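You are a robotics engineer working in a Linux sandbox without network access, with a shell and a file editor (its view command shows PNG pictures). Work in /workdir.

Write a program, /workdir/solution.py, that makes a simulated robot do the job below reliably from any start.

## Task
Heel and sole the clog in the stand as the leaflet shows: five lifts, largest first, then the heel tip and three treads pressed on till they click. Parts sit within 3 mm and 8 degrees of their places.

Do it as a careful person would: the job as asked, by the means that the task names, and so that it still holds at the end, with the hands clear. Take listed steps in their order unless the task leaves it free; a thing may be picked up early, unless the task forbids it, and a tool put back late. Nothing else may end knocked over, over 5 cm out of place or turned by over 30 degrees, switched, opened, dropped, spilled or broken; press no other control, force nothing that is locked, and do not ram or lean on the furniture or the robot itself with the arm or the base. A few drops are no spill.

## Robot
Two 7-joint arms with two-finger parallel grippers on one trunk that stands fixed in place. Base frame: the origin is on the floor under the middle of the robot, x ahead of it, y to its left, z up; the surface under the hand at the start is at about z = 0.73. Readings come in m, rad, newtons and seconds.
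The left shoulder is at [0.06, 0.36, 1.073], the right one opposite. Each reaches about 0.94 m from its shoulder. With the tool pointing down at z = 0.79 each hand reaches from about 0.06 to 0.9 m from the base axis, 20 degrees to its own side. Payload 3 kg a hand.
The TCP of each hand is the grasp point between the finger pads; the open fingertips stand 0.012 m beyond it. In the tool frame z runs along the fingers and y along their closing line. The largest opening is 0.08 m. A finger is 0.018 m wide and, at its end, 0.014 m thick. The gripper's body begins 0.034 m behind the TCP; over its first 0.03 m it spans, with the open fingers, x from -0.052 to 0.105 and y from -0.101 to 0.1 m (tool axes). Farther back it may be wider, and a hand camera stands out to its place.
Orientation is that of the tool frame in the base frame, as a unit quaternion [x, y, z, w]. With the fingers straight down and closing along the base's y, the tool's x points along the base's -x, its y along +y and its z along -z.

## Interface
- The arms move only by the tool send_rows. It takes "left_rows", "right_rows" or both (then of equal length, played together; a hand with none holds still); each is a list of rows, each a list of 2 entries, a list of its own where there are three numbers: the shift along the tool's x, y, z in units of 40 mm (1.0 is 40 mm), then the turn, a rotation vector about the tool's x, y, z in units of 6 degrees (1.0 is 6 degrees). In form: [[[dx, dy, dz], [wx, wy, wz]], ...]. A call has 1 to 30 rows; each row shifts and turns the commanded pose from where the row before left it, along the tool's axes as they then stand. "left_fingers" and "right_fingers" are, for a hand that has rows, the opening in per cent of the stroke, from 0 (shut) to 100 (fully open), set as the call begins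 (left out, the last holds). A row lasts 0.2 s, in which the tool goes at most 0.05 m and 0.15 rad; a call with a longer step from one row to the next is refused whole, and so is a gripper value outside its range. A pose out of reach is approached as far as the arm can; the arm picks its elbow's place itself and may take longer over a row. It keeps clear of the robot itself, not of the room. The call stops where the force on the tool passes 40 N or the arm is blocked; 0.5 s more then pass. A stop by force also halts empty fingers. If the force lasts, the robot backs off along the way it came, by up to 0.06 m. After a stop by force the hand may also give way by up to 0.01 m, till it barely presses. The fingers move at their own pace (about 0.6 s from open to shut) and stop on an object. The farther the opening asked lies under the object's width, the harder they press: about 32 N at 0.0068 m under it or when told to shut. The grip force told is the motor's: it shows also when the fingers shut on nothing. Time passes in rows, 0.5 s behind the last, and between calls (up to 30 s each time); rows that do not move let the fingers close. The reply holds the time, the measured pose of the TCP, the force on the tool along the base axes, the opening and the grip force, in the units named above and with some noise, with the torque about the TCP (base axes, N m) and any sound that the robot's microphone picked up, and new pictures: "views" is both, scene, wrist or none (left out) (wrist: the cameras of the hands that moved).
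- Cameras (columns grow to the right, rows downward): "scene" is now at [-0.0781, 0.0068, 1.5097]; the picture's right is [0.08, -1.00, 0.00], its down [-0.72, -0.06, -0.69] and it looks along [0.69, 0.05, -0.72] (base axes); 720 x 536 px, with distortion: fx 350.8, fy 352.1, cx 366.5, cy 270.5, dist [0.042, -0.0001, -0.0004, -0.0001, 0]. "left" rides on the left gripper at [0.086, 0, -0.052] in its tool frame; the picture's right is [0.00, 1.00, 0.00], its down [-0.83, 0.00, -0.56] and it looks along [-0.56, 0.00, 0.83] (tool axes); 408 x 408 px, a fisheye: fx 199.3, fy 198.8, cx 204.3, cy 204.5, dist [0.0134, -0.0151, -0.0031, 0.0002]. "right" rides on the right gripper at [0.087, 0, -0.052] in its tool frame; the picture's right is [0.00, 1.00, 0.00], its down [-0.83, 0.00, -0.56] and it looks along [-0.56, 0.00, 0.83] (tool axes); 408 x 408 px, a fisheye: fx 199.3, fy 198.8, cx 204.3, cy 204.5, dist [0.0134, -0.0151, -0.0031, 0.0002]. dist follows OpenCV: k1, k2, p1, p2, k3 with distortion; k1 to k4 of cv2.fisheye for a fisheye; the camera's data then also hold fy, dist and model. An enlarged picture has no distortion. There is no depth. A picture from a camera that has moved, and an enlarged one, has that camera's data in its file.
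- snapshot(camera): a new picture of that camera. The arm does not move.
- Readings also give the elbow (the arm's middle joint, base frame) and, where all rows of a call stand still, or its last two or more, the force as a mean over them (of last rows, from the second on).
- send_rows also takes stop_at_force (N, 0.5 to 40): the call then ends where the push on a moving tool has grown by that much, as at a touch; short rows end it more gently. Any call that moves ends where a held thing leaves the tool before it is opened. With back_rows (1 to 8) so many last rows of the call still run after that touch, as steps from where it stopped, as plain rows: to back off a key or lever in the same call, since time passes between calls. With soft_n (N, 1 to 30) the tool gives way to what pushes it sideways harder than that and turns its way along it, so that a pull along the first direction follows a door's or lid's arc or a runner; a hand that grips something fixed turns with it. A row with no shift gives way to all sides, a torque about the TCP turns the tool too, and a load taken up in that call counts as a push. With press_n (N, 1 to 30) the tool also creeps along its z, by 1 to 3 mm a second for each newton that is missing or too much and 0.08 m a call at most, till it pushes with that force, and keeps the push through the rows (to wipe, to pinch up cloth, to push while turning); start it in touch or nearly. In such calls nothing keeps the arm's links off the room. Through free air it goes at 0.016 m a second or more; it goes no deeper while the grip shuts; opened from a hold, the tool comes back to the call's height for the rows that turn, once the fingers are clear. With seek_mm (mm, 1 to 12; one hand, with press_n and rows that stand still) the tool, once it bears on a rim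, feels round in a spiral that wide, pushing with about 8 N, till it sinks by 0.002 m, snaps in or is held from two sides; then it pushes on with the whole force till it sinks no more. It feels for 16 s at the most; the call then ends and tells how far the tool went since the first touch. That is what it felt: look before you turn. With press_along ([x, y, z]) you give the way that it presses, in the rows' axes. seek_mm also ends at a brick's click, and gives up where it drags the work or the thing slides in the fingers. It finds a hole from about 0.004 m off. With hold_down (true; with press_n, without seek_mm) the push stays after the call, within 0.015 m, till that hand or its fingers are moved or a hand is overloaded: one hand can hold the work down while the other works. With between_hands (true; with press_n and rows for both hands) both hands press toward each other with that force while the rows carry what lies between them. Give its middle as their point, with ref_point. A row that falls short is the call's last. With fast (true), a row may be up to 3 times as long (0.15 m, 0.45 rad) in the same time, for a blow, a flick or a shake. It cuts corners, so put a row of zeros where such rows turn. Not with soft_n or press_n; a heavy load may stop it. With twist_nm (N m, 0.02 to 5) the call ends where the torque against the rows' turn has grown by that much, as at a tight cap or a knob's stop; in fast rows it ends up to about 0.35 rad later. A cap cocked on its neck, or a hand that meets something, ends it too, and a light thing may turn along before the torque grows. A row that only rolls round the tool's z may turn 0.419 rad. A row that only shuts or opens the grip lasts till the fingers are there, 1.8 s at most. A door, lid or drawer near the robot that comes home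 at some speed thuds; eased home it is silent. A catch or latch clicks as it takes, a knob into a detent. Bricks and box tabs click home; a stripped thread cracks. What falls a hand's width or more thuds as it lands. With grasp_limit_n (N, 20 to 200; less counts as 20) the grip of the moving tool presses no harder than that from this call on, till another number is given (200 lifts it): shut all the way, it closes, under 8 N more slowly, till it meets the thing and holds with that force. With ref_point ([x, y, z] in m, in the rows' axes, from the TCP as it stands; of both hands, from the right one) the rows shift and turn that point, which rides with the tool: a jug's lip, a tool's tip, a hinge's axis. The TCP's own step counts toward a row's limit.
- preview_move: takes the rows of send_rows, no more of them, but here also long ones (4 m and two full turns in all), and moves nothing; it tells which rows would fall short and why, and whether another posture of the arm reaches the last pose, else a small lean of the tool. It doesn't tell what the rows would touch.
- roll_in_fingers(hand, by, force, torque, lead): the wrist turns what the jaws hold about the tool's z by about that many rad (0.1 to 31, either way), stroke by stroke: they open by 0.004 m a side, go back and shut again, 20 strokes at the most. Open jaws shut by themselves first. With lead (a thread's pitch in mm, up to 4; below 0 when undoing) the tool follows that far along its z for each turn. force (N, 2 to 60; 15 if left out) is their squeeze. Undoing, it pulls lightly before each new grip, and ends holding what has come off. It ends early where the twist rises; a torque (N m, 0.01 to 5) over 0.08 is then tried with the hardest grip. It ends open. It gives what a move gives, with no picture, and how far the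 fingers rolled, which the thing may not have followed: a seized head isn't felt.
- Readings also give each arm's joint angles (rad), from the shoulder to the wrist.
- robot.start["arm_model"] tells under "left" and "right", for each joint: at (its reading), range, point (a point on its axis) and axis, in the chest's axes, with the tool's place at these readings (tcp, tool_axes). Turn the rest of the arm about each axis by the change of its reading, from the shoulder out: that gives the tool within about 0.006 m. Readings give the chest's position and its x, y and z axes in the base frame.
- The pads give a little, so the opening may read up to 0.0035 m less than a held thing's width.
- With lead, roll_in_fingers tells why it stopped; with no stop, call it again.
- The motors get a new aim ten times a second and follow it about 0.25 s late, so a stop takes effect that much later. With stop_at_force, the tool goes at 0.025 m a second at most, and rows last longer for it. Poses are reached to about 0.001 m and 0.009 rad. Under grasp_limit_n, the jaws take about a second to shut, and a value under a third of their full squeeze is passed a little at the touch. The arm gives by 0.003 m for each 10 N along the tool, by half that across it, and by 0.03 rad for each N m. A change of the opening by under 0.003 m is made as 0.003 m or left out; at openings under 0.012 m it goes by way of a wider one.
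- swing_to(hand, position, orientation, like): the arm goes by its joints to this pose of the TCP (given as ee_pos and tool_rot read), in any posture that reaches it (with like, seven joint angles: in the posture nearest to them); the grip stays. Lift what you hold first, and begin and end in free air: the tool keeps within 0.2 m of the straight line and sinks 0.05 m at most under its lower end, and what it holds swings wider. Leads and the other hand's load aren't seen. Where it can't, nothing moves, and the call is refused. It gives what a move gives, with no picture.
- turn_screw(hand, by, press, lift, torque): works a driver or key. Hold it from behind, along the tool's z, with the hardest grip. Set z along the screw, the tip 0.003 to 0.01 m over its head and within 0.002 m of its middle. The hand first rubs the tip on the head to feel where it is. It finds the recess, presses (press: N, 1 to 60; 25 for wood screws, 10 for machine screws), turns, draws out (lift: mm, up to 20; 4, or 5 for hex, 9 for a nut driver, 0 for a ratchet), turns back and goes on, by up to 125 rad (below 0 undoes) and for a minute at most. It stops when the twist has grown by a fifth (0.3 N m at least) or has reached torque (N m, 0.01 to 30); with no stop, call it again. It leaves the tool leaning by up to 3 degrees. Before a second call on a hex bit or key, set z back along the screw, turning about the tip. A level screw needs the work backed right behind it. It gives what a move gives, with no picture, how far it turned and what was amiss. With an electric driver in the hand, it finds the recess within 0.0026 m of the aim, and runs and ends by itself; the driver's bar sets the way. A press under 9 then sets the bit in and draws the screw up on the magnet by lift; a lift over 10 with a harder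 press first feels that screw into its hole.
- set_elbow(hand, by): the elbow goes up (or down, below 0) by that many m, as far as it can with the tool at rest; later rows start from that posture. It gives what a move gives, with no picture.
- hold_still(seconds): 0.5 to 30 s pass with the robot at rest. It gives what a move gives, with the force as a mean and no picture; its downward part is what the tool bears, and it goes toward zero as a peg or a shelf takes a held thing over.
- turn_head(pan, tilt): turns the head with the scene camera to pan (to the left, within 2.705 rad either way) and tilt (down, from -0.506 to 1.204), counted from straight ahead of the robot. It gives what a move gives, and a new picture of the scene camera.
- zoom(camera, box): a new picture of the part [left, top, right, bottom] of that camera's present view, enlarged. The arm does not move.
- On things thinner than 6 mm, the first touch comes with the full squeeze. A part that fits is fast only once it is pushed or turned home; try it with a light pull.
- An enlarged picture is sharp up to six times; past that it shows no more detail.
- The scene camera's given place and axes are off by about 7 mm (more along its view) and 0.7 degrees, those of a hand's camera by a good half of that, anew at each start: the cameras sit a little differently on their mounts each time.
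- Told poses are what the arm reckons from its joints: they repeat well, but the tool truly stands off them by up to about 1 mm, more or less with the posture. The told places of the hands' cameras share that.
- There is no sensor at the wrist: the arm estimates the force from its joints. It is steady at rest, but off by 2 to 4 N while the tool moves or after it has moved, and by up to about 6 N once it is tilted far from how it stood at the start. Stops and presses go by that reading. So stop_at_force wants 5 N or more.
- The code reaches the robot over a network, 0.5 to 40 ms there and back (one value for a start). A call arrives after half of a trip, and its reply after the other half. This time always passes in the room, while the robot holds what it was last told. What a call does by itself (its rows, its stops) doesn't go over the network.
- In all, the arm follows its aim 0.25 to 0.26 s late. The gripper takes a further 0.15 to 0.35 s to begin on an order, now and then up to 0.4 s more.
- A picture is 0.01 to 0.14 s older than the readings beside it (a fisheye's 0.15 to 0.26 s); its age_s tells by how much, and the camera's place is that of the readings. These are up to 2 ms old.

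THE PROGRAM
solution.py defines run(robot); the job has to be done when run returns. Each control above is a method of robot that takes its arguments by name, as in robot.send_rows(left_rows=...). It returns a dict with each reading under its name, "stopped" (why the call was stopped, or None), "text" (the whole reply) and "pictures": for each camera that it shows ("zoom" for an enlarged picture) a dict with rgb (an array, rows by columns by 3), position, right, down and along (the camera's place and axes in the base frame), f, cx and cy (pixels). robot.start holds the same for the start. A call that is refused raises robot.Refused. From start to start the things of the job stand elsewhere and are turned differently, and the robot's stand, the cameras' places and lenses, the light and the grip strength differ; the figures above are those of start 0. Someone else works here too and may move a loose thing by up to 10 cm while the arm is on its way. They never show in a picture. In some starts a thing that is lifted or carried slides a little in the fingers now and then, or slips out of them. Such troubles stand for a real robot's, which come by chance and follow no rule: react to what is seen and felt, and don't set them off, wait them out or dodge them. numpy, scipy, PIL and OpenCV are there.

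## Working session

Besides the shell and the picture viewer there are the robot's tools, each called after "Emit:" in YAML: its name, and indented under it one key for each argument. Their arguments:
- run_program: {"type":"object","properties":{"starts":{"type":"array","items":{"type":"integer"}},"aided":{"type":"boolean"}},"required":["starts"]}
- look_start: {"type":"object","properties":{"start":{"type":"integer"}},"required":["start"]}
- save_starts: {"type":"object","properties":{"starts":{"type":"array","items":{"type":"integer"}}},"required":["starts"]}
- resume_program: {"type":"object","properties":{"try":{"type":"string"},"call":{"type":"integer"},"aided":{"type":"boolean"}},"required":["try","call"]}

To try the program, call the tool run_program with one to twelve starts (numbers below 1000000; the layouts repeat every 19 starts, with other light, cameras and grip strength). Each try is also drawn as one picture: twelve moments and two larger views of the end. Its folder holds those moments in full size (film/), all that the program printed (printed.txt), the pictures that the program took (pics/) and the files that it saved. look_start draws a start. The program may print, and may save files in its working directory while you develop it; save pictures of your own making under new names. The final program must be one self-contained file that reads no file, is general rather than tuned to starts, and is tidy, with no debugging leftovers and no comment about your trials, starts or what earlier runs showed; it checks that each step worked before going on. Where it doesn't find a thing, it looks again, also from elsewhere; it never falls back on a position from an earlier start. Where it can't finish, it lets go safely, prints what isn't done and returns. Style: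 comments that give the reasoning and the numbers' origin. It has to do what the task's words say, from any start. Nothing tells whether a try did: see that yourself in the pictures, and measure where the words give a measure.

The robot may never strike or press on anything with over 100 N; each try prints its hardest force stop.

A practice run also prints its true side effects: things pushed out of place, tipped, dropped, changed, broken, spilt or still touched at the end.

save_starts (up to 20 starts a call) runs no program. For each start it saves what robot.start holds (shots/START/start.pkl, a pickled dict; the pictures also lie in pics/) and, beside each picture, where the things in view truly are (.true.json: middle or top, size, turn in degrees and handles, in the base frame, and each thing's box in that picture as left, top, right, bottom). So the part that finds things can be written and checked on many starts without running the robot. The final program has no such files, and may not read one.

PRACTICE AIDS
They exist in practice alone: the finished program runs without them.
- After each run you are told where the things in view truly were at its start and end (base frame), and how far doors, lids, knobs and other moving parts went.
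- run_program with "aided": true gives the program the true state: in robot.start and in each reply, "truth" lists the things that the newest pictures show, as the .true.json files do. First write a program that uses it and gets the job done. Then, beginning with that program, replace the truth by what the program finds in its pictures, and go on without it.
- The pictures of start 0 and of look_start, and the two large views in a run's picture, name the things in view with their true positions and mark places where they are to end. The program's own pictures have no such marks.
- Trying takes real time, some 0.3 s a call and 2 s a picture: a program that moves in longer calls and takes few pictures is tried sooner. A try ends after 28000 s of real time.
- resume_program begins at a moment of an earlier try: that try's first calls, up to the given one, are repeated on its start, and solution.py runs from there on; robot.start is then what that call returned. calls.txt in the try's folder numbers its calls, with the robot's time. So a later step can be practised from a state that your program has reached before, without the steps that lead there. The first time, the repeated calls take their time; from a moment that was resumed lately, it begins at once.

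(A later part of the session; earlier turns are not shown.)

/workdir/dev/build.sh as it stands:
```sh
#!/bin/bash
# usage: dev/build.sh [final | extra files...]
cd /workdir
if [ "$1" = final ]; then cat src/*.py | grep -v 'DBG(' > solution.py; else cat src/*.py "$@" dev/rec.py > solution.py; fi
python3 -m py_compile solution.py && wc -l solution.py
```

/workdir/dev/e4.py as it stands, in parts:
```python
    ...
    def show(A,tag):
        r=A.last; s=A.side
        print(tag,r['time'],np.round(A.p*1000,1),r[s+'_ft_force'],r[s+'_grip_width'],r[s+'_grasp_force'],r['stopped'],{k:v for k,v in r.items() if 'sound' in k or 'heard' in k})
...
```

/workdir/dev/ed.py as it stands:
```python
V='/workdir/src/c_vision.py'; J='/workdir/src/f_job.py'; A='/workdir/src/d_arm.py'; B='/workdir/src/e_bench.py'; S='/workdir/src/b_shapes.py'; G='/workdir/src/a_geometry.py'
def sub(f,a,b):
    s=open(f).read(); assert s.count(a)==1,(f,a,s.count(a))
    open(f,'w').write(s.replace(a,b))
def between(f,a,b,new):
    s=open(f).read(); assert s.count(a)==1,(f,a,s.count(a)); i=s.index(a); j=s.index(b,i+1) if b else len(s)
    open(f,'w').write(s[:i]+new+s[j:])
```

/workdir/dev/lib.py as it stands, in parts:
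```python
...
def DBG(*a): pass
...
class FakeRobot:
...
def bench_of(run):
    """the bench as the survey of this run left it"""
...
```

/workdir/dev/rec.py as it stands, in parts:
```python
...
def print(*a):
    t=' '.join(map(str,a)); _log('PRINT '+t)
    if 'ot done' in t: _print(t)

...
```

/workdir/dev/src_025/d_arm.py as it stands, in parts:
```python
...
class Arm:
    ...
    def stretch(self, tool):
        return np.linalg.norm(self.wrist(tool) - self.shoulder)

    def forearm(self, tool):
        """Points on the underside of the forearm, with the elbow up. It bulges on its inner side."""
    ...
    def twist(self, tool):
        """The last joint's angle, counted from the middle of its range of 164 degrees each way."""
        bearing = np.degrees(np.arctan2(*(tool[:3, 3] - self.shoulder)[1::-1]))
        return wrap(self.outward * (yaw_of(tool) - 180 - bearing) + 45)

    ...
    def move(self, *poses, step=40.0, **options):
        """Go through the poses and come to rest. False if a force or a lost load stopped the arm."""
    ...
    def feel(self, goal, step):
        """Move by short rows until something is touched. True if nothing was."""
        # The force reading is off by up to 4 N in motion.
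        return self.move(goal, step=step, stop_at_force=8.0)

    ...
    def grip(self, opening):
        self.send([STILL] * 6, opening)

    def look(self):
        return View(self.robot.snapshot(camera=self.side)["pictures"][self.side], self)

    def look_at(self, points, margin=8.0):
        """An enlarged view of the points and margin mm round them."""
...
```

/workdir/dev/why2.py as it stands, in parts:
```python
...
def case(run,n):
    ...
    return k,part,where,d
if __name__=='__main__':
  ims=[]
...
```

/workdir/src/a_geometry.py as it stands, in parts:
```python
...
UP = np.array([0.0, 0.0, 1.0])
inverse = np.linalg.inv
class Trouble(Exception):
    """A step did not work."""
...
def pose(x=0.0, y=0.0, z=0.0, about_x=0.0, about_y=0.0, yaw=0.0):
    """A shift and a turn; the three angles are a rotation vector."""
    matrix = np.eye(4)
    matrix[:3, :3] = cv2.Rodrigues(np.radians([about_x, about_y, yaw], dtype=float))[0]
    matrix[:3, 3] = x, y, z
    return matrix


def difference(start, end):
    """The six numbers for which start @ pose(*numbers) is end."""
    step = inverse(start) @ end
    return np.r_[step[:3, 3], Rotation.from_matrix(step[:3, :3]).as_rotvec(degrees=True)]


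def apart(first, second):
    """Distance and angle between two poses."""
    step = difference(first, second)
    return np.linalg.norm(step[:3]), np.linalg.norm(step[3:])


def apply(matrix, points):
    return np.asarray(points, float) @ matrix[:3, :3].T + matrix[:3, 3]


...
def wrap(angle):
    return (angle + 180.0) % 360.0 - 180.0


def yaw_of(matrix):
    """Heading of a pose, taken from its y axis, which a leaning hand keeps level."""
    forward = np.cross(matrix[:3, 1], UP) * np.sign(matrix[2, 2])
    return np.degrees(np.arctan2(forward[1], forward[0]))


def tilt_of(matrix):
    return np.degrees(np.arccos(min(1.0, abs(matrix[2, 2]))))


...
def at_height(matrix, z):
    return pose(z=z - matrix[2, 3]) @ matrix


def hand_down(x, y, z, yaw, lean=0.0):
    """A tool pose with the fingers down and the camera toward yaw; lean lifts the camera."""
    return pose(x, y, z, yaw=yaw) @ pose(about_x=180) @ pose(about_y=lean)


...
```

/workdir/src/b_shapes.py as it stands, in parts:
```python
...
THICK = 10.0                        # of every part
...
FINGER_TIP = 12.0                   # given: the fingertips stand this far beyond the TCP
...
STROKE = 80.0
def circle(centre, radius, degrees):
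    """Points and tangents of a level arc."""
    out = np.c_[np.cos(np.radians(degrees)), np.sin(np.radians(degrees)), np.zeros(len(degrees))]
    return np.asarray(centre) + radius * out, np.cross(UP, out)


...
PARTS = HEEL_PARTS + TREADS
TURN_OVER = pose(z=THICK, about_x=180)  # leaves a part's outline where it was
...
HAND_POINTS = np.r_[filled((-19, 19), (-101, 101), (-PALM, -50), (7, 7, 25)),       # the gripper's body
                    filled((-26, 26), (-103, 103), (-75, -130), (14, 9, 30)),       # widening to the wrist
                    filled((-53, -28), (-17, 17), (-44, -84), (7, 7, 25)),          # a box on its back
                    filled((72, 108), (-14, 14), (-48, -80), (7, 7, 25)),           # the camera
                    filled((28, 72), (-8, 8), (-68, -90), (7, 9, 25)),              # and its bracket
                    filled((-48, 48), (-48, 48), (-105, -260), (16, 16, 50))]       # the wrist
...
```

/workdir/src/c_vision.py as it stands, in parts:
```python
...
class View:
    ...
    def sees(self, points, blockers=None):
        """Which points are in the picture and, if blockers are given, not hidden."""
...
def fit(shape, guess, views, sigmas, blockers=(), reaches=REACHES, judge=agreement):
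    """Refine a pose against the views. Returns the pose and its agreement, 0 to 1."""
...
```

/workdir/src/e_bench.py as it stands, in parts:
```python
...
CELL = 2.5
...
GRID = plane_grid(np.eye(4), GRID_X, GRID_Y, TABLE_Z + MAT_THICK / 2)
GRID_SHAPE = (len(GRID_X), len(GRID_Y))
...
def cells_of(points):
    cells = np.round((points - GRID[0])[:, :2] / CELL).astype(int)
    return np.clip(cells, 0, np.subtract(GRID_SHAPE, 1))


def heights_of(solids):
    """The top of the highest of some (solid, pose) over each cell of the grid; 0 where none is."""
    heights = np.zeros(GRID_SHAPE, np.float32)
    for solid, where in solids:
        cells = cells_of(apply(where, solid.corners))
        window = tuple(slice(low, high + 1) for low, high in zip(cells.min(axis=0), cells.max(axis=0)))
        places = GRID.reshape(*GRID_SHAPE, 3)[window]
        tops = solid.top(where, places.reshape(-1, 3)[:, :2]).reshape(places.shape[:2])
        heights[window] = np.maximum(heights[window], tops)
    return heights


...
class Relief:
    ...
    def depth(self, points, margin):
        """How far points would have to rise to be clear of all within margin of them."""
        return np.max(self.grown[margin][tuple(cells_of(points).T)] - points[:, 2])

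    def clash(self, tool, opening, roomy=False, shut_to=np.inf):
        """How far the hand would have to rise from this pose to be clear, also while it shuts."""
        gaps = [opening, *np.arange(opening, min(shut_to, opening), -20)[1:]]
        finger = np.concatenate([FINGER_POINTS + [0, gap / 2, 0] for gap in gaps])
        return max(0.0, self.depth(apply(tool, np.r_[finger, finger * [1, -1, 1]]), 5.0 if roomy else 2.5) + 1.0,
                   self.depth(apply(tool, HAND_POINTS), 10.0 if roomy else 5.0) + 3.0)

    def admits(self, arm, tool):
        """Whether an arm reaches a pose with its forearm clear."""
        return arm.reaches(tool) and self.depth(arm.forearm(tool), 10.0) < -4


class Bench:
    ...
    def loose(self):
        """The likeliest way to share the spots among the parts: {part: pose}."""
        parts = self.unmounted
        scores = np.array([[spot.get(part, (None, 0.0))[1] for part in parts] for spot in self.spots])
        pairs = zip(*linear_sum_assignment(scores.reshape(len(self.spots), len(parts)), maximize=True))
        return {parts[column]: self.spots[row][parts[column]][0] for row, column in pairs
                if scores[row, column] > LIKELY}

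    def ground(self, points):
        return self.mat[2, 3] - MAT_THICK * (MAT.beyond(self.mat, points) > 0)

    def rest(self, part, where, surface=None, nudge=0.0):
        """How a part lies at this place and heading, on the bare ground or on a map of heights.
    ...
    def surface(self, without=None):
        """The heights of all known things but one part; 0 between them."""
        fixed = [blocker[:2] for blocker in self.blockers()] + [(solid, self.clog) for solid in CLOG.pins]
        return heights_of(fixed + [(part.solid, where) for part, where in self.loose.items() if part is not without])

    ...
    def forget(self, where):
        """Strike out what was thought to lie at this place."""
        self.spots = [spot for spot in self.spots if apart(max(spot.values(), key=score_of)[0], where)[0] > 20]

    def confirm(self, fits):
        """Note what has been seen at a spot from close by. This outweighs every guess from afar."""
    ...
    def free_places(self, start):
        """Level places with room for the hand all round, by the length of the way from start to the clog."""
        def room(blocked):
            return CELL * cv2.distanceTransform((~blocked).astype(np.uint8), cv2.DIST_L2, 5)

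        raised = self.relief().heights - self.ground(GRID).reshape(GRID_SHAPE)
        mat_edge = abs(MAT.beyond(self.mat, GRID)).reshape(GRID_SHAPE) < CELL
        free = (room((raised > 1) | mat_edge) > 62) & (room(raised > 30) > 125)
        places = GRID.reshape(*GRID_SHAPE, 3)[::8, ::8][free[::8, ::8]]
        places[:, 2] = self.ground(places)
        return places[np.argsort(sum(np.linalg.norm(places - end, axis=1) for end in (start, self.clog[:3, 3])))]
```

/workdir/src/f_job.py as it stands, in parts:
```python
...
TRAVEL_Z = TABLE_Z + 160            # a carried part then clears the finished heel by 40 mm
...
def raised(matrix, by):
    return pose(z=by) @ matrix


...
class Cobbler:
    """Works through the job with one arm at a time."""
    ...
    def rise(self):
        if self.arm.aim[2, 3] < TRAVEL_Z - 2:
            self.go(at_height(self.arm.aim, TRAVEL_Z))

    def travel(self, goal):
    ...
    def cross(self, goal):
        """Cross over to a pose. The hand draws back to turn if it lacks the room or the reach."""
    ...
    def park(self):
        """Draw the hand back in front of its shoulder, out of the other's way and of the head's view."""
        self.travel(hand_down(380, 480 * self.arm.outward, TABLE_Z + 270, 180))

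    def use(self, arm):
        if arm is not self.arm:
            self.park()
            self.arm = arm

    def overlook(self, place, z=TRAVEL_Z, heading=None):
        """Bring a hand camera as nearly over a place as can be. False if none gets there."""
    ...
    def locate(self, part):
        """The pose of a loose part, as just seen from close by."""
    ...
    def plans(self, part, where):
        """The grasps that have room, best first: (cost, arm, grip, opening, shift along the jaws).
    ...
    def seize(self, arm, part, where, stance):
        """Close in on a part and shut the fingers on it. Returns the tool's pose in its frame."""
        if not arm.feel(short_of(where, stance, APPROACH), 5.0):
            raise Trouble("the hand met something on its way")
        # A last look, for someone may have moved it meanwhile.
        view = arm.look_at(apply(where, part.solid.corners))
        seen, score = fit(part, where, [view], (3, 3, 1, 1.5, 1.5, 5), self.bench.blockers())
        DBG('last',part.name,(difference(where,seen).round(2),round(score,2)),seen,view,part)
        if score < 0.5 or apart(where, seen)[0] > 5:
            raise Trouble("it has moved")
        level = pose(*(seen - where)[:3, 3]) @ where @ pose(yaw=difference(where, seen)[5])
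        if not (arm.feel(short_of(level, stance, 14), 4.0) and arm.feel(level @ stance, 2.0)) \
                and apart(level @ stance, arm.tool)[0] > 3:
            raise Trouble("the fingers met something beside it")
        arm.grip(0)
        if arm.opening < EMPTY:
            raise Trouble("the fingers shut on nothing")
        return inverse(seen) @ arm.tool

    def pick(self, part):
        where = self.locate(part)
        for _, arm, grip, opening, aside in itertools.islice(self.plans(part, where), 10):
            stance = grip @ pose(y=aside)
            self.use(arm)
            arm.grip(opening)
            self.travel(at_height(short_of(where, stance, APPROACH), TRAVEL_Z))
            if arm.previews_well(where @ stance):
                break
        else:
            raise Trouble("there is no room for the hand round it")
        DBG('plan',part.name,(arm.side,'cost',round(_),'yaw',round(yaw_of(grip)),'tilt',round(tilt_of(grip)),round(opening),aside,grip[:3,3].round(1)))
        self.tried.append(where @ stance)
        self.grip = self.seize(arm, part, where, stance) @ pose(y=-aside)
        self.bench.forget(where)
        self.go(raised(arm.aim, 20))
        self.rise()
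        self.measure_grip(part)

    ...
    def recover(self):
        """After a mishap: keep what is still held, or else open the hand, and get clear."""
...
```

View /workdir/pics/m.png

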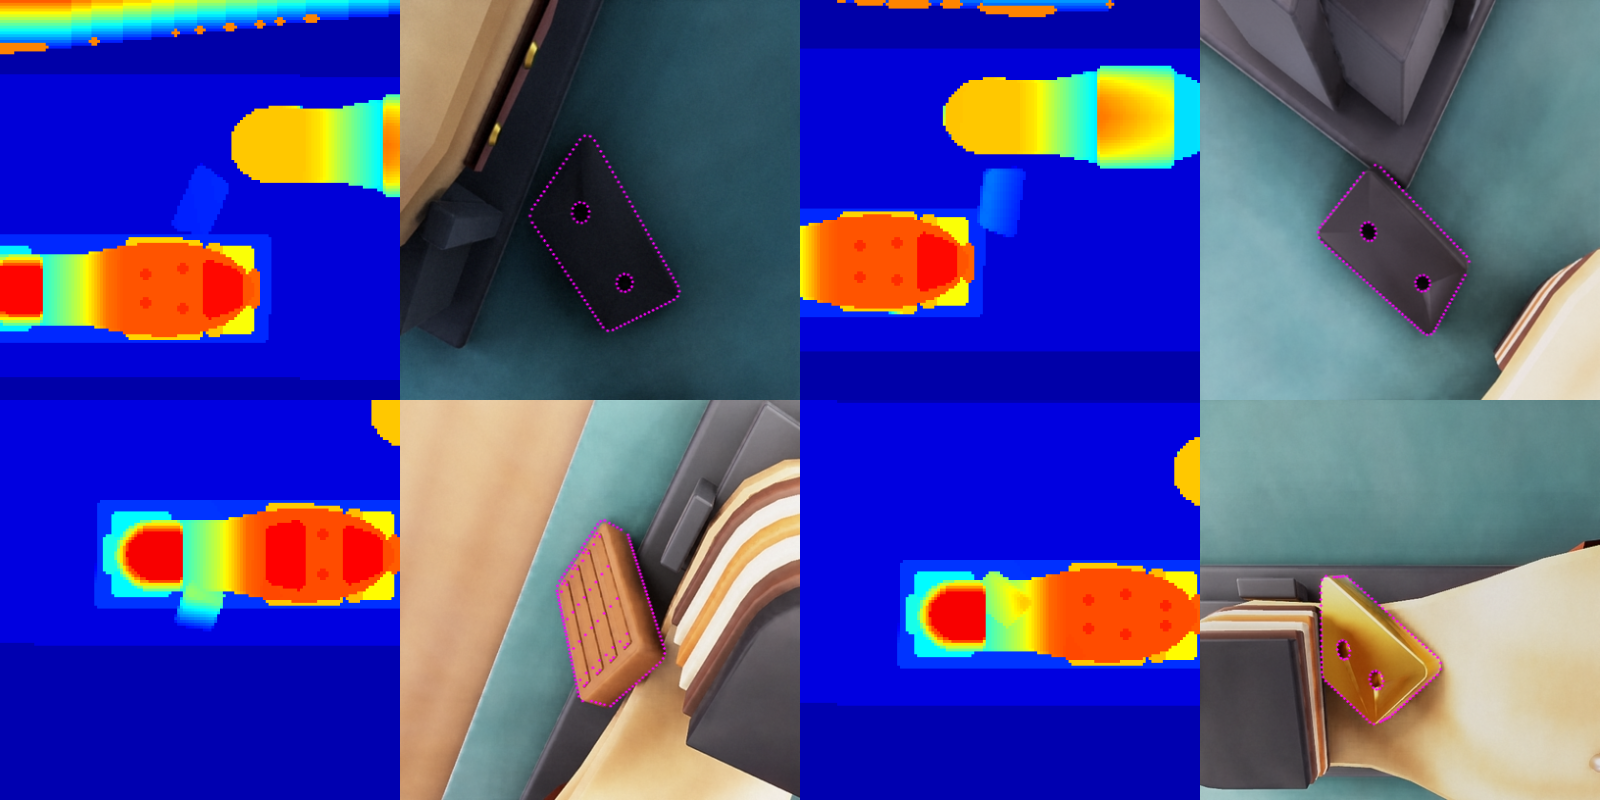

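```bash
cd /workdir; export OMP_NUM_THREADS=1; cp -r src dev/src_027; python3 - <<'E'
import sys; sys.path.insert(0,'dev')
from ed import *
sub(J,'''        # A last look, for someone may have moved it meanwhile.
        view = arm.look_at(apply(where, part.solid.corners))
        seen, score = fit(part, where, [view], (3, 3, 1, 1.5, 1.5, 5), self.bench.blockers())
        DBG('last',part.name,(difference(where,seen).round(2),round(score,2)),seen,view,part)
        if score < 0.5 or apart(where, seen)[0] > 5:
            raise Trouble("it has moved")
''','''        # A last look, for someone may have moved it meanwhile. Behind the heel it may not show.
        corners, blockers, seen = apply(where, part.solid.corners), self.bench.blockers(), where
        view = arm.look_at(corners)
        if view.sees(corners, blockers).mean() > 0.3:
            seen, score = fit(part, where, [view], (3, 3, 1, 1.5, 1.5, 5), blockers)
            DBG('last',part.name,(difference(where,seen).round(2),round(score,2),round(view.sees(corners, blockers).mean(),2)),seen,view,part)
            if score < 0.5 or apart(where, seen)[0] > 5:
                raise Trouble("it has moved")
''')
sub(J,'''        else:
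            raise Trouble("there is no room for the hand round it")
''','''        else:
            self.drag(part, where)
            raise Trouble("there was no room for the hand round it")
''')
sub(J,'''    def pick(self, part):
''','''    def drags(self, part, where):
        """Ways to draw a part toward the open with a fingertip on it: (arm, opening, start, shift)."""
        relief, corners = self.bench.relief(without=part), apply(where, part.solid.corners)
        spot = corners[corners[:, 2].argmax()] if tilt_of(where) > 25 \\
            else apply(where, part.centroid + THICK * (where[2, 2] > 0) * UP)
        room = distances(relief.heights > self.bench.mat[2, 3] + 30)
        shifts = sorted(circle((0, 0, 0), 45, np.arange(0, 360, 20))[0],
                        key=lambda shift: -room[tuple(cells_of(corners + shift).T)].min())
        shifts = [shift for shift in shifts if relief.depth(corners + shift, 2.5) < 3]
        # With the jaws open, one finger does it and the hand stands well to one side.
        for shift, lean, side, yaw, arm in itertools.product(
                shifts, (0, 20, -20, 40), (0, 1, -1), range(0, 360, 15), self.arms):
            opening = STROKE * abs(side)
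            start = hand_down(*spot - 3 * UP, yaw, lean) @ pose(9 * np.sign(lean), side * (opening / 2 + 5), -FINGER_TIP)
            stroke = (pose(*share * shift) @ start for share in (0, 0.5, 1))
            if all(relief.admits(arm, tool) and relief.clash(tool, opening) == 0 for tool in stroke):
                yield arm, opening, start, shift

    def drag(self, part, where):
        """Draw a part out of a tight place. One that stands on its edge topples."""
        for arm, opening, start, shift in itertools.islice(self.drags(part, where), 1):
            DBG('drag',part.name,(arm.side,opening,round(yaw_of(start)),round(tilt_of(start)),start[:3,3].round(),shift.round()))
            self.use(arm)
            arm.grip(opening)
            self.travel(at_height(start, TRAVEL_Z))
            if arm.feel(raised(start, 12), 5.0):
                arm.feel(start, 1.2)
                DBG('on it',part.name,((arm.tool-start)[:3,3].round(1),arm.reading[arm.side+'_ft_force']))
                # The arm gives by 3 mm for 10 N, so this presses with about 5 N.
                arm.aim = arm.tool
                arm.move(raised(arm.aim, -1.5), pose(*shift - 1.5 * UP) @ arm.aim, step=5.0, stop_at_force=20.0)
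                DBG('drawn',part.name,((arm.tool-start)[:3,3].round(1),arm.reading[arm.side+'_ft_force']))
            self.bench.forget(where)
            self.rise()

    def pick(self, part):
''')
sub(B,'''        def room(blocked):
            return CELL * cv2.distanceTransform((~blocked).astype(np.uint8), cv2.DIST_L2, 5)

''','')
sub(B,'''        free = (room((raised > 1) | mat_edge) > 62) & (room(raised > 30) > 125)
''','''        free = (distances((raised > 1) | mat_edge) > 62) & (distances(raised > 30) > 125)
''')
sub(B,'''def heights_of(solids):
''','''def distances(marked):
    """How far each cell of the grid is from the nearest marked one."""
    return CELL * cv2.distanceTransform((~marked).astype(np.uint8), cv2.DIST_L2, 5)


def heights_of(solids):
''')
E
cat > dev/t54.py <<'E'
import sys; sys.path.insert(0,'/workdir/dev')
from why2 import *
for arg in sys.argv[1:]:
    run,n=arg.split(':'); k,part,where,d=case(run,int(n)); b=k.bench; t=time.time()
    print(arg,(inverse(b.clog)@where)[:3,3].round())
    for arm,o,s,sh in itertools.islice(k.drags(part,where),2):
        print('  ',arm.side,o,'yaw',round(yaw_of(inverse(b.clog)@s)),'lean',round(np.degrees(np.arcsin(s[2,0]))),'shift',(sh@b.clog[:3,:3]).round(),round(arm.stretch(s)),round(time.time()-t,1))
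    print('  t',round(time.time()-t,1))
E
python3 dev/t54.py 027_start61:590 027_start65:484 027_start59:799 027_start59:417
cat > dev/x4.py <<'E'


def _tr(k,part):
    for t in (REC.last.get('truth') or []):
        if t['name'].replace(' heel lift',' lift').replace('black ','')==part.name: return np.round(1000*np.array(t['centre']),1),t.get('yaw'),t.get('tilt')
def _w(k):
    for k.arm in k.arms: k.park()
    for part in [PARTS[i] for i in (0,1,4,5,6,7,8)]:
        try:
            w=k.locate(part); a=_tr(k,part); k.drag(part,w); k.overlook(w[:3,3]); k.arm.look(); b=_tr(k,part)
            print('DRAG',part.name,a,b,np.linalg.norm(a[0]-b[0]).round(1) if a and b else None)
            k.bench.confirm({part:(pose(*b[0]-a[0])@w,1.)})
        except Trouble as t: print(part.name,t); k.recover()
    k.park()
Cobbler.work=_w
E
dev/build.sh dev/x4.py
```

```text
027_start61:590 [78. 76. 10.]
  t 0.7
027_start65:484 [153.  54.  14.]
   left 80.0 yaw -120 lean 0 shift [ 39. -22.   0.] 643 0.2
   right 80.0 yaw -120 lean 0 shift [ 39. -22.   0.] 522 0.2
  t 0.2
027_start59:799 [-46. -41.  24.]
   left 80.0 yaw 90 lean 40 shift [  0. -45.  -0.] 494 0.2
   right 80.0 yaw 90 lean 40 shift [  0. -45.  -0.] 471 0.2
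  t 0.2
027_start59:417 [-47.  11.  59.]
   left 0.0 yaw 165 lean 20 shift [-0. 45.  0.] 677 0.1
   right 0.0 yaw -165 lean 20 shift [-0. 45.  0.] 542 0.1
  t 0.1
2067 solution.py
```

```bash
cd /workdir; export OMP_NUM_THREADS=1; cat > /tmp/a.py <<'E'
import sys; sys.path.insert(0,'/workdir/dev')
from why2 import *
k,part,where,d=case('027_start61',590); b=k.bench
relief, corners = b.relief(without=part), apply(where, part.solid.corners)
spot=apply(where, part.centroid + THICK * (where[2, 2] > 0) * UP)
print(spot, b.clog[:3,3])
shifts=circle((0, 0, 0), 45, np.arange(0, 360, 20))[0]
print([((s@b.clog[:3,:3]).round()[:2].tolist(),round(relief.depth(corners+s,2.5),1)) for s in shifts])
rows=[]
for lean, side, yaw in itertools.product((0,10,-10, 20, -20,30, 40,50), (0, 1, -1), range(0, 360, 5)):
    opening = STROKE * abs(side)
    tool = hand_down(*spot - 3 * UP, yaw, lean) @ pose(9 * np.sign(lean), side * (opening / 2 + 5), -FINGER_TIP)
    hd=relief.grown[5.0][tuple(cells_of(apply(tool,HAND_POINTS)).T)]-apply(tool,HAND_POINTS)[:,2]
    rows.append((round(relief.clash(tool,opening),1),lean,side,wrap(yaw+90),HAND_POINTS[hd.argmax()].round().tolist(),[(round(a.stretch(tool)),round(a.twist(tool)),round(relief.depth(a.forearm(tool),10.))) for a in k.arms]))
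for r in sorted(rows)[:25]: print(r)
E
python3 /tmp/a.py | cut -c1-500
```

```text
[651.67 -97.43 745.59] [575.47 -20.02 736.22]
[([-0.0, 45.0], np.float64(0.7)), ([-15.0, 42.0], np.float64(0.7)), ([-29.0, 34.0], np.float64(0.7)), ([-39.0, 22.0], np.float64(0.7)), ([-44.0, 8.0], np.float64(0.7)), ([-44.0, -8.0], np.float64(74.1)), ([-39.0, -23.0], np.float64(90.8)), ([-29.0, -35.0], np.float64(90.8)), ([-15.0, -42.0], np.float64(90.8)), ([0.0, -45.0], np.float64(99.6)), ([15.0, -42.0], np.float64(99.6)), ([29.0, -34.0], np.float64(100.2)), ([39.0, -22.0], np.float64(76.7)), ([44.0, -8.0], np.float64(75.4)), ([44.0, 8.0], 
(0.0, -20, -1, 65.0, [26.0, 103.0, -75.0], [(728, -126, -100), (648, -83, -109)])
(0.0, -20, -1, 70.0, [26.0, 103.0, -75.0], [(723, -121, -105), (649, -88, -104)])
(np.float64(2.5), 20, 1, -115.0, [72.0, -14.0, -48.0], [(728, 54, -100), (648, 97, -109)])
(np.float64(2.5), 20, 1, -110.0, [72.0, 3.0, -48.0], [(723, 59, -105), (649, 92, -104)])
(np.float64(10.6), 30, 1, -130.0, [19.0, -101.0, -34.0], [(782, 39, -117), (661, 111, -91)])
(np.float64(11.7), -20, -1, 60.0, [-19.0, 101.0, -34.0], [(733, -131, -98), (646, -79, -107)])
(np.float64(11.7), 20, 1, -120.0, [19.0, -101.0, -34.0], [(733, 49, -98), (646, 101, -107)])
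(np.float64(13.8), -20, -1, 50.0, [-13.0, 101.0, -34.0], [(740, -141, -95), (640, -69, -103)])
(np.float64(13.8), -20, -1, 55.0, [-13.0, 101.0, -34.0], [(737, -136, -96), (643, -74, -105)])
(np.float64(13.8), 20, 1, -130.0, [13.0, -101.0, -34.0], [(740, 39, -95), (640, 111, -103)])
(np.float64(13.8), 20, 1, -125.0, [13.0, -101.0, -34.0], [(737, 44, -96), (643, 106, -105)])
(np.float64(14.3), 10, 1, -115.0, [19.0, -94.0, -34.0], [(689, 54, -91), (622, 97, -84)])
(np.float64(15.4), -10, -1, 60.0, [-13.0, 94.0, -34.0], [(693, -131, -90), (622, -78, -83)])
(np.float64(15.4), 10, 1, -120.0, [13.0, -94.0, -34.0], [(693, 49, -90), (622, 102, -83)])
(np.float64(16.0), -20, -1, 45.0, [-6.0, 101.0, -34.0], [(743, -146, -92), (637, -64, -101)])
(np.float64(16.0), 20, 1, -135.0, [6.0, -101.0, -34.0], [(743, 34, -92), (637, 116, -101)])
(np.float64(17.2), -20, -1, 75.0, [19.0, 101.0, -50.0], [(718, -115, -106), (650, -93, -105)])
(np.float64(17.2), 20, 1, -105.0, [-19.0, -101.0, -50.0], [(718, 65, -106), (650, 87, -105)])
(np.float64(17.4), 10, 1, -110.0, [78.0, -14.0, -48.0], [(684, 60, -91), (621, 92, -85)])
(np.float64(18.4), 10, 1, -105.0, [72.0, -14.0, -48.0], [(680, 65, -93), (620, 87, -86)])
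(np.float64(18.4), 10, 1, -100.0, [72.0, -8.0, -48.0], [(675, 70, -93), (618, 82, -87)])
(np.float64(18.4), 10, 1, -95.0, [72.0, -3.0, -48.0], [(671, 75, -94), (616, 78, -87)])
(np.float64(18.5), 0, -1, 60.0, [-19.0, 94.0, -34.0], [(665, -131, -77), (607, -79, -71)])
(np.float64(20.6), -10, -1, 65.0, [-53.0, 17.0, -44.0], [(689, -126, -91), (622, -83, -84)])
(np.float64(20.6), -10, -1, 70.0, [-53.0, 10.0, -44.0], [(684, -120, -91), (621, -88, -85)])
```

Emit:
run_program:
  starts: [66]
  aided: true

```text
start 66: the program ran to its end; ended at 334 s after 111 calls; force stops 3, the hardest at 40 N; side effects: none; picture: runs/031_start66/film.png
truly, at the start (base frame, m): largest heel lift middle [0.66, 0.223, 0.741], turned -82.0 degrees; large heel lift middle [0.578, 0.35, 0.741], turned 49.0 degrees; medium heel lift middle [0.487, 0.23, 0.739], turned 130.0 degrees; small heel lift middle [0.724, 0.147, 0.741], turned 1.0 degrees; smallest heel lift middle [0.698, 0.345, 0.741], turned 127.0 degrees; black heel tip middle [0.666, 0.056, 0.741], turned -59.0 degrees; ball tread middle [0.569, -0.158, 0.741], turned -145.0 degrees; front tread middle [0.496, -0.34, 0.739], turned 115.0 degrees; toe plate middle [0.437, -0.259, 0.735], turned 51.0 degrees; finished wooden clog middle [0.702, -0.195, 0.778], turned -90.0 degrees; unfinished wooden clog middle [0.575, 0.03, 0.792], turned -90.0 degrees; iron shoe stand middle [0.575, 0.03, 0.774], turned -90.0 degrees; clog leaflet middle [0.876, 0.018, 0.863], turned -91.0 degrees; teal work mat middle [0.63, 0.03, 0.733], turned -90.0 degrees
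truly, at the end (base frame, m): largest heel lift middle [0.668, 0.264, 0.741], turned -82.0 degrees; large heel lift middle [0.548, 0.349, 0.741], turned 49.0 degrees; medium heel lift middle [0.487, 0.23, 0.739], turned 130.0 degrees; small heel lift middle [0.724, 0.147, 0.741], turned 1.0 degrees; smallest heel lift middle [0.701, 0.338, 0.741], turned 128.0 degrees; black heel tip middle [0.674, 0.007, 0.741], turned -61.0 degrees; ball tread middle [0.567, -0.162, 0.741], turned -145.0 degrees; front tread middle [0.495, -0.343, 0.739], turned 115.0 degrees; toe plate middle [0.438, -0.26, 0.735], turned 51.0 degrees; green shorts middle [0.746, 0.562, 0.763], its own corners (two of the hem, then the upper outer ends) [[0.701, 0.573, 0.731], [0.709, 0.444, 0.731], [0.814, 0.444, 0.736], [0.839, 0.593, 0.732]], the middle of its top edge [0.766, 0.487, 0.731], 18% lying open
Not done: largest lift, large lift, medium lift, small lift, smallest lift, heel tip, toe plate, ball tread, front tread
```

```bash
cd /workdir; cut -c1-260 runs/031_start66/log.txt | grep -v truth
```

```text
[2] locate largest lift 
[29] inspect largest lift {'largest lift': (1.0), 'large lift': (0.35), 'small lift': (0.4), 'smallest lift': (0.37), 'heel tip': (0.45)}
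[29] drag largest lift ('left', 0.0, 0, 0, ([659., 220., 754.]), ([ 8., 44.,  0.]))
[33] on it largest lift (([0.8, 0.1, 3.6]), [-3.6, -0.6, 4.6])
[34] drawn largest lift (([ 9.4, 41.9,  3.6]), [0.0, -4.3, 6.4])
PRINT DRAG largest lift (array([660., 223., 741.]), -82.0, 0) (array([668., 264., 741.]), -82.0, 0) 41.8
[37] locate large lift 
[39] inspect large lift {'largest lift': (0.51), 'large lift': (0.99), 'medium lift': (0.38), 'small lift': (0.4), 'smallest lift': (0.39), 'heel tip': (0.46), 'ball tread': (0.31), 'front tread': (0.41)}
[39] drag large lift ('left', 0.0, 0, 0, ([579., 352., 755.]), ([-45.,   0.,   0.]))
   [43] send_rows: stopped=stopped in row 10 (left hand): the force on the tool changed by as much as was asked; the commanded pose now l heard=None
[43] on it large lift (([0.3, 0.3, 2.7]), [0.3, 0.5, -0.3])
[44] drawn large lift (([-44.3,  -0.3,   2.9]), [1.5, -0.2, 4.3])
PRINT DRAG large lift (array([578., 350., 741.]), 49.0, 0) (array([548., 349., 741.]), 49.0, 0) 30.0
[47] locate smallest lift 
[49] inspect smallest lift {'largest lift': (0.31), 'large lift': (0.27), 'medium lift': (0.38), 'small lift': (0.46), 'smallest lift': (0.99), 'heel tip': (0.25), 'ball tread': (0.31), 'front tread': (0.28)}
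[49] drag smallest lift ('left', 0.0, 15, 0, ([696., 346., 755.]), ([  8., -44.,   0.]))
[53] on it smallest lift (([ 0.5, -0.1,  3.2]), [-4.0, 0.6, 5.0])
   [54] send_rows: stopped=stopped in row 6 (left hand): the force on the tool passed its limit at 40 N (the readings are from after the  heard=None
[54] drawn smallest lift (([  4.7, -14.4,   3.4]), [-1.4, -1.2, -0.3])
PRINT DRAG smallest lift (array([698., 345., 741.]), 127.0, 0) (array([701., 338., 741.]), 128.0, 0) 7.6
[57] locate heel tip 
[59] inspect heel tip {'small lift': (0.33), 'smallest lift': (0.37), 'heel tip': (1.0), 'ball tread': (0.26), 'front tread': (0.28)}
[59] drag heel tip ('left', 0.0, 165, 20, ([661.,  56., 757.]), ([23., 39.,  0.]))
[64] on it heel tip (([-0.3,  0.2,  0.3]), [-1.1, -1.0, -1.4])
[65] drawn heel tip (([22.2, 39.1, -0.9]), [-1.9, 0.6, -0.9])
PRINT DRAG heel tip (array([666.,  56., 741.]), -59.0, 0) (array([674.,   7., 741.]), -61.0, 0) 49.6
[69] locate toe plate 
[73] inspect toe plate {'heel tip': (0.27), 'toe plate': (0.91), 'ball tread': (0.32), 'front tread': (0.3)}
[73] drag toe plate ('left', 0.0, 0, 0, ([ 436., -260.,  748.]), ([  8., -44.,   0.]))
   [79] send_rows: stopped=stopped in row 11 (left hand): the force on the tool changed by as much as was asked; the commanded pose now l heard=None
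[79] on it toe plate (([ 1.4, -0.3,  4.3]), [0.5, 1.5, -0.3])
   [80] send_rows: stopped=stopped in row 4 (left hand): the force on the tool passed its limit at 40 N (the readings are from after the  heard=None
[80] drawn toe plate (([ 2.5, -4.4,  4.4]), [-0.1, 1.0, 0.5])
PRINT DRAG toe plate (array([ 437., -259.,  735.]), 51.0, 0) (array([ 438., -260.,  735.]), 51.0, 0) 1.4
[85] locate ball tread 
[87] inspect ball tread {'large lift': (0.28), 'small lift': (0.31), 'toe plate': (0.4), 'ball tread': (1.0), 'front tread': (0.52)}
[87] drag ball tread ('left', 0.0, -135, 0, ([ 568., -158.,  755.]), ([-23., -39.,   0.]))
[93] on it ball tread (([ 0.4, -0.4,  3. ]), [-0.2, 2.6, 3.8])
   [94] send_rows: stopped=stopped in row 6 (left hand): the force on the tool passed its limit at 40 N (the readings are from after the  heard=None
[94] drawn ball tread (([ -7.9, -14.3,   3.1]), [-1.0, 0.4, 0.3])
PRINT DRAG ball tread (array([ 569., -158.,  741.]), -145.0, 0) (array([ 567., -162.,  741.]), -145.0, 0) 4.5
[99] locate front tread 
[101] inspect front tread {'large lift': (0.28), 'medium lift': (0.28), 'small lift': (0.26), 'heel tip': (0.36), 'toe plate': (0.43), 'ball tread': (0.46), 'front tread': (1.0)}
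[101] drag front tread ('right', 0.0, 0, 0, ([ 496., -341.,  753.]), ([-42., -15.,   0.]))
   [105] send_rows: stopped=stopped in row 10 (right hand): the force on the tool changed by as much as was asked; the commanded pose now  heard=None
[105] on it front tread (([1.2, 0.2, 5.6]), [-1.5, 0.8, 1.4])
[106] drawn front tread (([-41.6, -15.2,   3.4]), [-0.8, 0.0, 0.3])
PRINT DRAG front tread (array([ 496., -340.,  739.]), 114.0, 10) (array([ 495., -343.,  739.]), 115.0, 9) 3.2
PRINT Not done: largest lift, large lift, medium lift, small lift, smallest lift, heel tip, toe plate, ball tread, front tread
```

```bash
cd /workdir; export OMP_NUM_THREADS=1; python3 - <<'E'
import sys; sys.path.insert(0,'dev')
from ed import *
between(J,'    def drags(self','    def pick(self','''    def shoves(self, part, where):
        """Ways to push a part toward the open with a fingertip: (arm, opening, start, end)."""
        relief, corners = self.bench.relief(without=part), apply(where, part.solid.corners)
        middle = apply(where, part.centroid + THICK / 2 * UP)
        room = distances(relief.heights > self.bench.mat[2, 3] + 30)
        ways = [way for way in circle((0, 0, 0), 1, np.arange(0, 360, 15))[0] if relief.depth(corners + 30 * way, 2.5) < 3]
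        ways.sort(key=lambda way: -room[tuple(cells_of(corners + 30 * way).T)].min())
        # With the jaws open, one finger does it and the hand stands well to one side.
        for aside, way, lean, side, yaw in itertools.product(
                (0, 14, -14), ways, (0, 20, -20, 35), (0, 1, -1), range(0, 360, 10)):
            behind = middle + aside * np.cross(UP, way) - (np.max((middle - corners) @ way) + 20 - 5 * abs(side)) * way
            opening = STROKE * abs(side)
            start = hand_down(*behind - 2 * UP, yaw, lean) @ pose(9 * np.sign(lean), side * (opening / 2 + 7), -FINGER_TIP)
            stroke = [pose(*far * way) @ start for far in (0, 40, 13, 27)]
            # A fingertip that leads with its raised edge would ride up on the part.
            if lean * (way @ start[:3, 0]) < 12 and all(relief.clash(tool, opening) == 0 for tool in stroke):
                yield from ((arm, opening, *stroke[:2]) for arm in self.arms
                            if all(relief.admits(arm, tool) for tool in stroke))

    def shove(self, part, where):
        """Push a part out of a tight place, in a way that has not been tried yet."""
        for arm, opening, start, end in self.shoves(part, where):
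            if all(apart(end, earlier)[0] > 10 for earlier in self.tried):
                DBG('shove',part.name,(arm.side,opening,round(yaw_of(start)),round(tilt_of(start)),start[:3,3].round(),(end-start)[:3,3].round()))
                self.tried.append(end)
                self.use(arm)
                arm.grip(opening)
                self.travel(at_height(start, TRAVEL_Z))
                if arm.feel(raised(start, 15), 5.0) and arm.feel(start, 2.0):
                    arm.feel(end, 3.0)
                DBG('shoved',part.name,((arm.tool-end)[:3,3].round(1),arm.reading[arm.side+'_ft_force']))
                self.bench.forget(where)
                return self.rise()

''')
sub(J,'self.drag(part, where)','self.shove(part, where)')
E
cat > dev/t54.py <<'E'
import sys; sys.path.insert(0,'/workdir/dev')
from why2 import *
for arg in sys.argv[1:]:
    run,n=arg.split(':'); k,part,where,d=case(run,int(n)); b=k.bench; t=time.time()
    print(arg,(inverse(b.clog)@where)[:3,3].round())
    for arm,o,s,e in itertools.islice(k.shoves(part,where),3):
        print('  ',arm.side,o,'yaw',round(yaw_of(inverse(b.clog)@s)),'lean',round(np.degrees(np.arcsin(s[2,0]))),'shift',((e-s)[:3,3]@b.clog[:3,:3]).round(),round(arm.stretch(s)),round(time.time()-t,1))
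    print('  t',round(time.time()-t,1))
E
python3 dev/t54.py 027_start61:590 027_start65:484 027_start59:799 027_start59:417
```

```text
027_start61:590 [78. 76. 10.]
  t 1.4
027_start65:484 [153.  54.  14.]
  t 1.3
027_start59:799 [-46. -41.  24.]
  t 1.9
027_start59:417 [-47.  11.  59.]
  t 0.4
```

```bash
cd /workdir; export OMP_NUM_THREADS=1; ls runs | sed 's/_.*//' | uniq -c | tr '\n' ' '; echo; cat > dev/t55.py <<'E'
import glob,re
for f in sorted(glob.glob('/workdir/runs/0[12]*/log.txt')):
    run=f.split('/')[-2]
    if run[:3] in('019','027','026'): continue
    L=open(f).read().split('\n')
    for i,l in enumerate(L):
        if 'LOST' in l and 'TEST' not in L[i-1]:
            t=next((x.strip() for x in L[i:i+25] if 'truth' in x),'')
            prev=[x.split()[1] for x in L[max(0,i-5):i] if x.startswith('[')]
            print(run,l,'|',L[i-1][6:40],'|',prev[-2:],'|',t)
E
python3 dev/t55.py | cut -c1-220
```

```text
      1 002       1 003       1 004       1 005       1 006       1 007       1 008       1 009      10 010       1 011       1 012       1 013       1 014       1 015       6 016       4 017       8 018       5 019       2 020       8 022       6 023       1 024      10 025       1 026       4 027       1 031 
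016_start2 [98] LOST  [ 450. -139.  746.] | medium lift: it is not in the fing | ['shut', 'setdown'] | 
016_start3 [44] LOST  [512.  30. 744.] | largest lift: it is not in the fin | ['shut', 'setdown'] | 
016_start3 [98] LOST  [511.  30. 745.] | largest lift: it is not in the fin | ['shut', 'setdown'] | 
018_start9 [151] LOST  [643. 270. 890.] | smallest lift: stopped in row 12 ( | ['shut', 'grip'] | 
018_start9 [257] LOST  [ 506. -118.  890.] | toe plate: stopped in row 26 (righ | ['shut', 'grip'] | 
020_start12 [89] LOST  [451. -71. 762.] | toe plate: stopped in row 5 (right | ['plan', 'last'] | truth [452. -71. 735.] rel [  51. -173.   -1.] tilt 0
020_start15 [529] LOST  [496.  73. 769.] | medium lift: stopped in row 5 (lef | ['plan', 'last'] | truth [491.  76. 739.] rel [-146.  -84.    3.] tilt 10
022_start13 [196] LOST  [ 691. -134.  891.] | heel tip: stopped in row 5 (left h | ['plan', 'last'] | truth [ 677. -125.  741.] rel [ 55. 102.   5.] tilt 0
022_start14 [290] LOST  [ 432. -213.  890.] | front tread: stopped in row 7 (rig | ['grip', 'setdown'] | truth [ 480. -267.  739.] rel [247. -96.   3.] tilt 173
022_start14 [331] LOST  [394. 392. 970.] | front tread: stopped in row 4 (lef | ['grip', 'setdown'] | truth [383. 426. 735.] rel [-446. -194.   -1.] tilt 0
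023_start26 [261] LOST  [658. -82. 890.] | heel tip: stopped in row 9 (right  | ['grip', 'setdown'] | truth [705. -66. 800.] rel [-55. -20.  63.] tilt 97
023_start29 [307] LOST  [ 438. -153.  890.] | ball tread: stopped in row 6 (righ | ['last', 'grip'] | truth [ 434. -160.  735.] rel [ 190. -141.   -1.] tilt 0
025_start40 [212] LOST  [ 559. -430.  769.] | toe plate: stopped in row 4 (right | ['plan', 'last'] | truth [ 560. -430.  741.] rel [309. -63.   6.] tilt 0
025_start41 [67] LOST  [663. 155. 890.] | large lift: stopped in row 8 (left | ['last', 'grip'] | truth [694. 256. 747.] rel [-227.   19.   10.] tilt 167
025_start41 [195] LOST  [698. 224. 890.] | smallest lift: stopped in row 6 (l | ['last', 'grip'] | truth [705. 246. 741.] rel [-217.   30.    5.] tilt 0
025_start47 [93] LOST  [481. 235. 854.] | medium lift: stopped in row 3 (rig | ['plan', 'last'] | truth [491. 233. 740.] rel [-205.  -84.    5.] tilt 8
025_start47 [118] LOST  [490. 232. 770.] | medium lift: stopped in row 5 (lef | ['plan', 'last'] | truth [492. 232. 740.] rel [-204.  -83.    5.] tilt 8
025_start47 [144] LOST  [509. 217. 890.] | medium lift: stopped in row 4 (lef | ['last', 'grip'] | truth [509. 222. 741.] rel [-194.  -66.    6.] tilt 0
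025_start53 [238] LOST  [ 429. -269.  889.] | toe plate: stopped in row 5 (right | ['plan', 'last'] | truth [ 415. -266.  735.] rel [ 197. -157.   -2.] tilt 0
```

```bash
cd /workdir; export OMP_NUM_THREADS=1; cat > dev/t56.py <<'E'
import sys; sys.path.insert(0,'/workdir/dev')
from lib import *
def samples(run,count,seed=0):
    b,arms,wide,start=bench_of(run); rng=np.random.default_rng(seed); loose=dict(b.loose)
    for p,w in loose.items(): b.confirm({p:(w,1.)})
    k=Cobbler(FakeRobot(start)); k.bench=b; n=0
    while n<count:
        i=rng.integers(9); part=PARTS[i]; b.mounted=PARTS[:i]; b.spots=[{p:(w,3.)} for p,w in loose.items() if PARTS.index(p)>i]
        where=b.clog@pose(rng.uniform(-190,190),rng.uniform(-125,125),0,yaw=rng.uniform(0,360))
        surf=b.surface(); cells=tuple(cells_of(apply(where,np.r_[part.rim,0.5*part.rim])).T)
        if surf[cells].max()>b.mat[2,3]+11: continue
        where=b.rest(part,where,np.maximum(b.ground(GRID).reshape(GRID_SHAPE),surf))
        if rng.random()<0.3 and not part.is_lift: where=where@TURN_OVER
        b.confirm({part:(where,1.)}); n+=1
        yield k,part,where
if __name__=='__main__':
  out=[]
  for run in sys.argv[1:]:
    for j,(k,part,where) in enumerate(samples(run,60)):
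        rel=inverse(k.bench.clog)@where; p=next(k.plans(part,where),None); s=None
        if p is None:
            s=next(k.shoves(part,where),None)
            print(run,j,part.name,rel[:3,3].round(),round(yaw_of(rel)),round(tilt_of(rel)),'shove' if s else 'STUCK',flush=True)
        out.append((p is not None,s is not None))
  print(len(out),np.sum(out,axis=0))
E
(python3 dev/t56.py 025_start39 025_start41 > /tmp/o1 2>&1 &  python3 dev/t56.py 025_start44 025_start47 > /tmp/o2 2>&1; wait); cat /tmp/o1 /tmp/o2
```

```text
025_start39 1 heel tip [157.  27.   4.] -98 13 shove
025_start39 23 medium lift [177.  16.  -0.] 93 0 shove
025_start39 25 ball tread [21. 77. 10.] -158 0 shove
025_start39 33 largest lift [182.  22.  -0.] 115 0 shove
025_start39 38 toe plate [145.  33.  16.] 179 26 shove
025_start39 45 small lift [77. 80. -0.] -7 0 STUCK
025_start41 1 heel tip [157.  27.   4.] -98 13 shove
025_start41 15 front tread [11. 71.  5.] 149 11 shove
025_start41 23 medium lift [177.  16.  -0.] 93 0 shove
025_start41 25 ball tread [21. 77. 10.] -158 0 shove
025_start41 38 toe plate [145.  34.  17.] 179 26 STUCK
025_start41 39 toe plate [ 3. 72.  4.] 34 13 shove
025_start41 45 small lift [77. 80. -0.] -7 0 STUCK
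120 [107  10]
025_start44 1 heel tip [157.  27.   5.] -98 13 shove
025_start44 23 medium lift [177.  16.   0.] 93 0 shove
025_start44 25 ball tread [21. 77. 10.] -158 0 shove
025_start44 33 largest lift [182.  22.   0.] 115 0 shove
025_start44 38 toe plate [145.  33.  17.] 179 27 shove
025_start44 39 toe plate [ 3. 72.  4.] 34 13 shove
025_start44 45 small lift [77. 80.  0.] -7 0 STUCK
025_start47 1 heel tip [157.  27.   4.] -98 13 shove
025_start47 23 medium lift [177.  16.   8.] 94 12 shove
025_start47 32 medium lift [183.  18.   8.] 1 17 shove
025_start47 38 toe plate [144.  34.  17.] 179 26 shove
025_start47 45 small lift [77. 80. -0.] -7 0 STUCK
120 [108  10]
```

```bash
cd /workdir; export OMP_NUM_THREADS=1; cat > dev/t57.py <<'E'
import sys; sys.path.insert(0,'/workdir/dev')
from why2 import *
from t56 import samples
import copy
def shoves(self, part, where, far=40, leans=(0,20,-20,35), step=10, tight=False, up=0, asides=(0,14,-14)):
        relief, corners = self.bench.relief(without=part), apply(where, part.solid.corners)
        middle = apply(where, part.centroid + THICK / 2 * UP)
        room = distances(relief.heights > self.bench.mat[2, 3] + 30)
        ways = [way for way in circle((0, 0, 0), 1, np.arange(0, 360, 15))[0] if relief.depth(corners + (far-10) * way, 2.5) < 3]
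        if tight: relief.grown[5.0]=relief.grown[2.5]
        ways.sort(key=lambda way: -room[tuple(cells_of(corners + 30 * way).T)].min())
        for aside, way, lean, side, yaw in itertools.product(asides, ways, leans, (0, 1, -1), range(0, 360, step)):
            behind = middle + aside * np.cross(UP, way) - (np.max((middle - corners) @ way) + 20 - 5 * abs(side)) * way
            opening = STROKE * abs(side)
            z=middle[2]-2 if not up else max(middle[2],corners[:,2].max()-10)
            start = hand_down(*behind[:2],z, yaw, lean) @ pose(9 * np.sign(lean), side * (opening / 2 + 7), -FINGER_TIP)
            stroke = [pose(*far *sh* way) @ start for sh in (0, 1, .33, .66)]
            if lean * (way @ start[:3, 0]) < 12 and all(relief.clash(tool, opening) == 0 for tool in stroke):
                yield from ((arm, opening, *stroke[:2]) for arm in self.arms
                            if all(relief.admits(arm, tool) for tool in stroke))
def cases():
    for arg in '027_start61:590 027_start65:484 027_start59:799 027_start59:417'.split():
        run,n=arg.split(':'); yield case(run,int(n))[:3]
    for j,c in enumerate(samples('025_start41',46)):
        if j in (38,45): yield c
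for k,part,where in cases():
    b=k.bench; print(part.name,(inverse(b.clog)@where)[:3,3].round())
    for name,kw in dict(base={},short=dict(far=27),up=dict(up=1),upshort=dict(up=1,far=27),fine=dict(up=1,far=27,step=5,leans=(0,10,-10,20,-20,30,40)),tight=dict(up=1,far=27,tight=True)).items():
        t=time.time(); L=list(shoves(k,part,where,**kw)); 
        print('   ',name,len(L),round(time.time()-t,1),[(o,round(yaw_of(inverse(b.clog)@s)),round(np.degrees(np.arcsin(s[2,0]))),((e-s)[:3,3]@b.clog[:3,:3]).round()[:2].tolist()) for arm,o,s,e in L[:1]])
    rel=b.relief
    def tr(without=None):
        r=rel(without); r.grown[5.0]=r.grown[2.5]; return r
    b.relief=tr; print('    tight plan',[round(p[0]) for p in itertools.islice(k.plans(part,where),1)]); del b.relief
E
python3 dev/t57.py
```

```text
ball tread [78. 76. 10.]
    base 0 1.4 []
    short 2 2.1 [(80.0, 70, 0, [27.0, 0.0])]
    up 1 1.4 [(80.0, 70, -20, [40.0, 0.0])]
    upshort 5 2.2 [(80.0, 70, -20, [27.0, 0.0])]
    fine 17 7.9 [(80.0, 65, -20, [27.0, 0.0])]
    tight 10 2.2 [(80.0, 70, -20, [-26.0, 7.0])]
    tight plan [38]
ball tread [153.  54.  14.]
    base 0 1.5 []
    short 18 2.6 [(80.0, -120, 0, [-23.0, 13.0])]
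    up 0 1.5 []
    upshort 18 2.7 [(80.0, -120, 0, [-23.0, 13.0])]
    fine 82 10.1 [(80.0, 75, 10, [23.0, -13.0])]
    tight 56 2.8 [(80.0, -120, 0, [-23.0, 13.0])]
    tight plan []
front tread [-46. -41.  24.]
    base 0 2.0 []
    short 0 1.8 []
    up 72 2.1 [(0.0, 80, 0, [39.0, -10.0])]
    upshort 0 1.9 []
    fine 0 6.5 []
    tight 0 1.8 []
    tight plan []
toe plate [-47.  11.  59.]
    base 0 0.4 []
    short 0 0.0 []
    up 2 0.4 [(0.0, -180, 20, [-10.0, 39.0])]
    upshort 0 0.0 []
    fine 0 0.0 []
    tight 0 0.0 []
    tight plan [119]
toe plate [145.  34.  17.]
    base 0 2.4 []
    short 17 2.4 [(80.0, -170, 20, [-7.0, 26.0])]
    up 0 2.4 []
    upshort 20 2.4 [(80.0, -170, 20, [-7.0, 26.0])]
    fine 65 8.5 [(80.0, -170, 20, [-7.0, 26.0])]
    tight 28 2.4 [(80.0, -170, 20, [-7.0, 26.0])]
    tight plan []
small lift [77. 80. -0.]
    base 0 1.1 []
    short 0 1.5 []
    up 0 1.1 []
    upshort 0 1.5 []
    fine 0 5.3 []
    tight 0 1.4 []
    tight plan []
```

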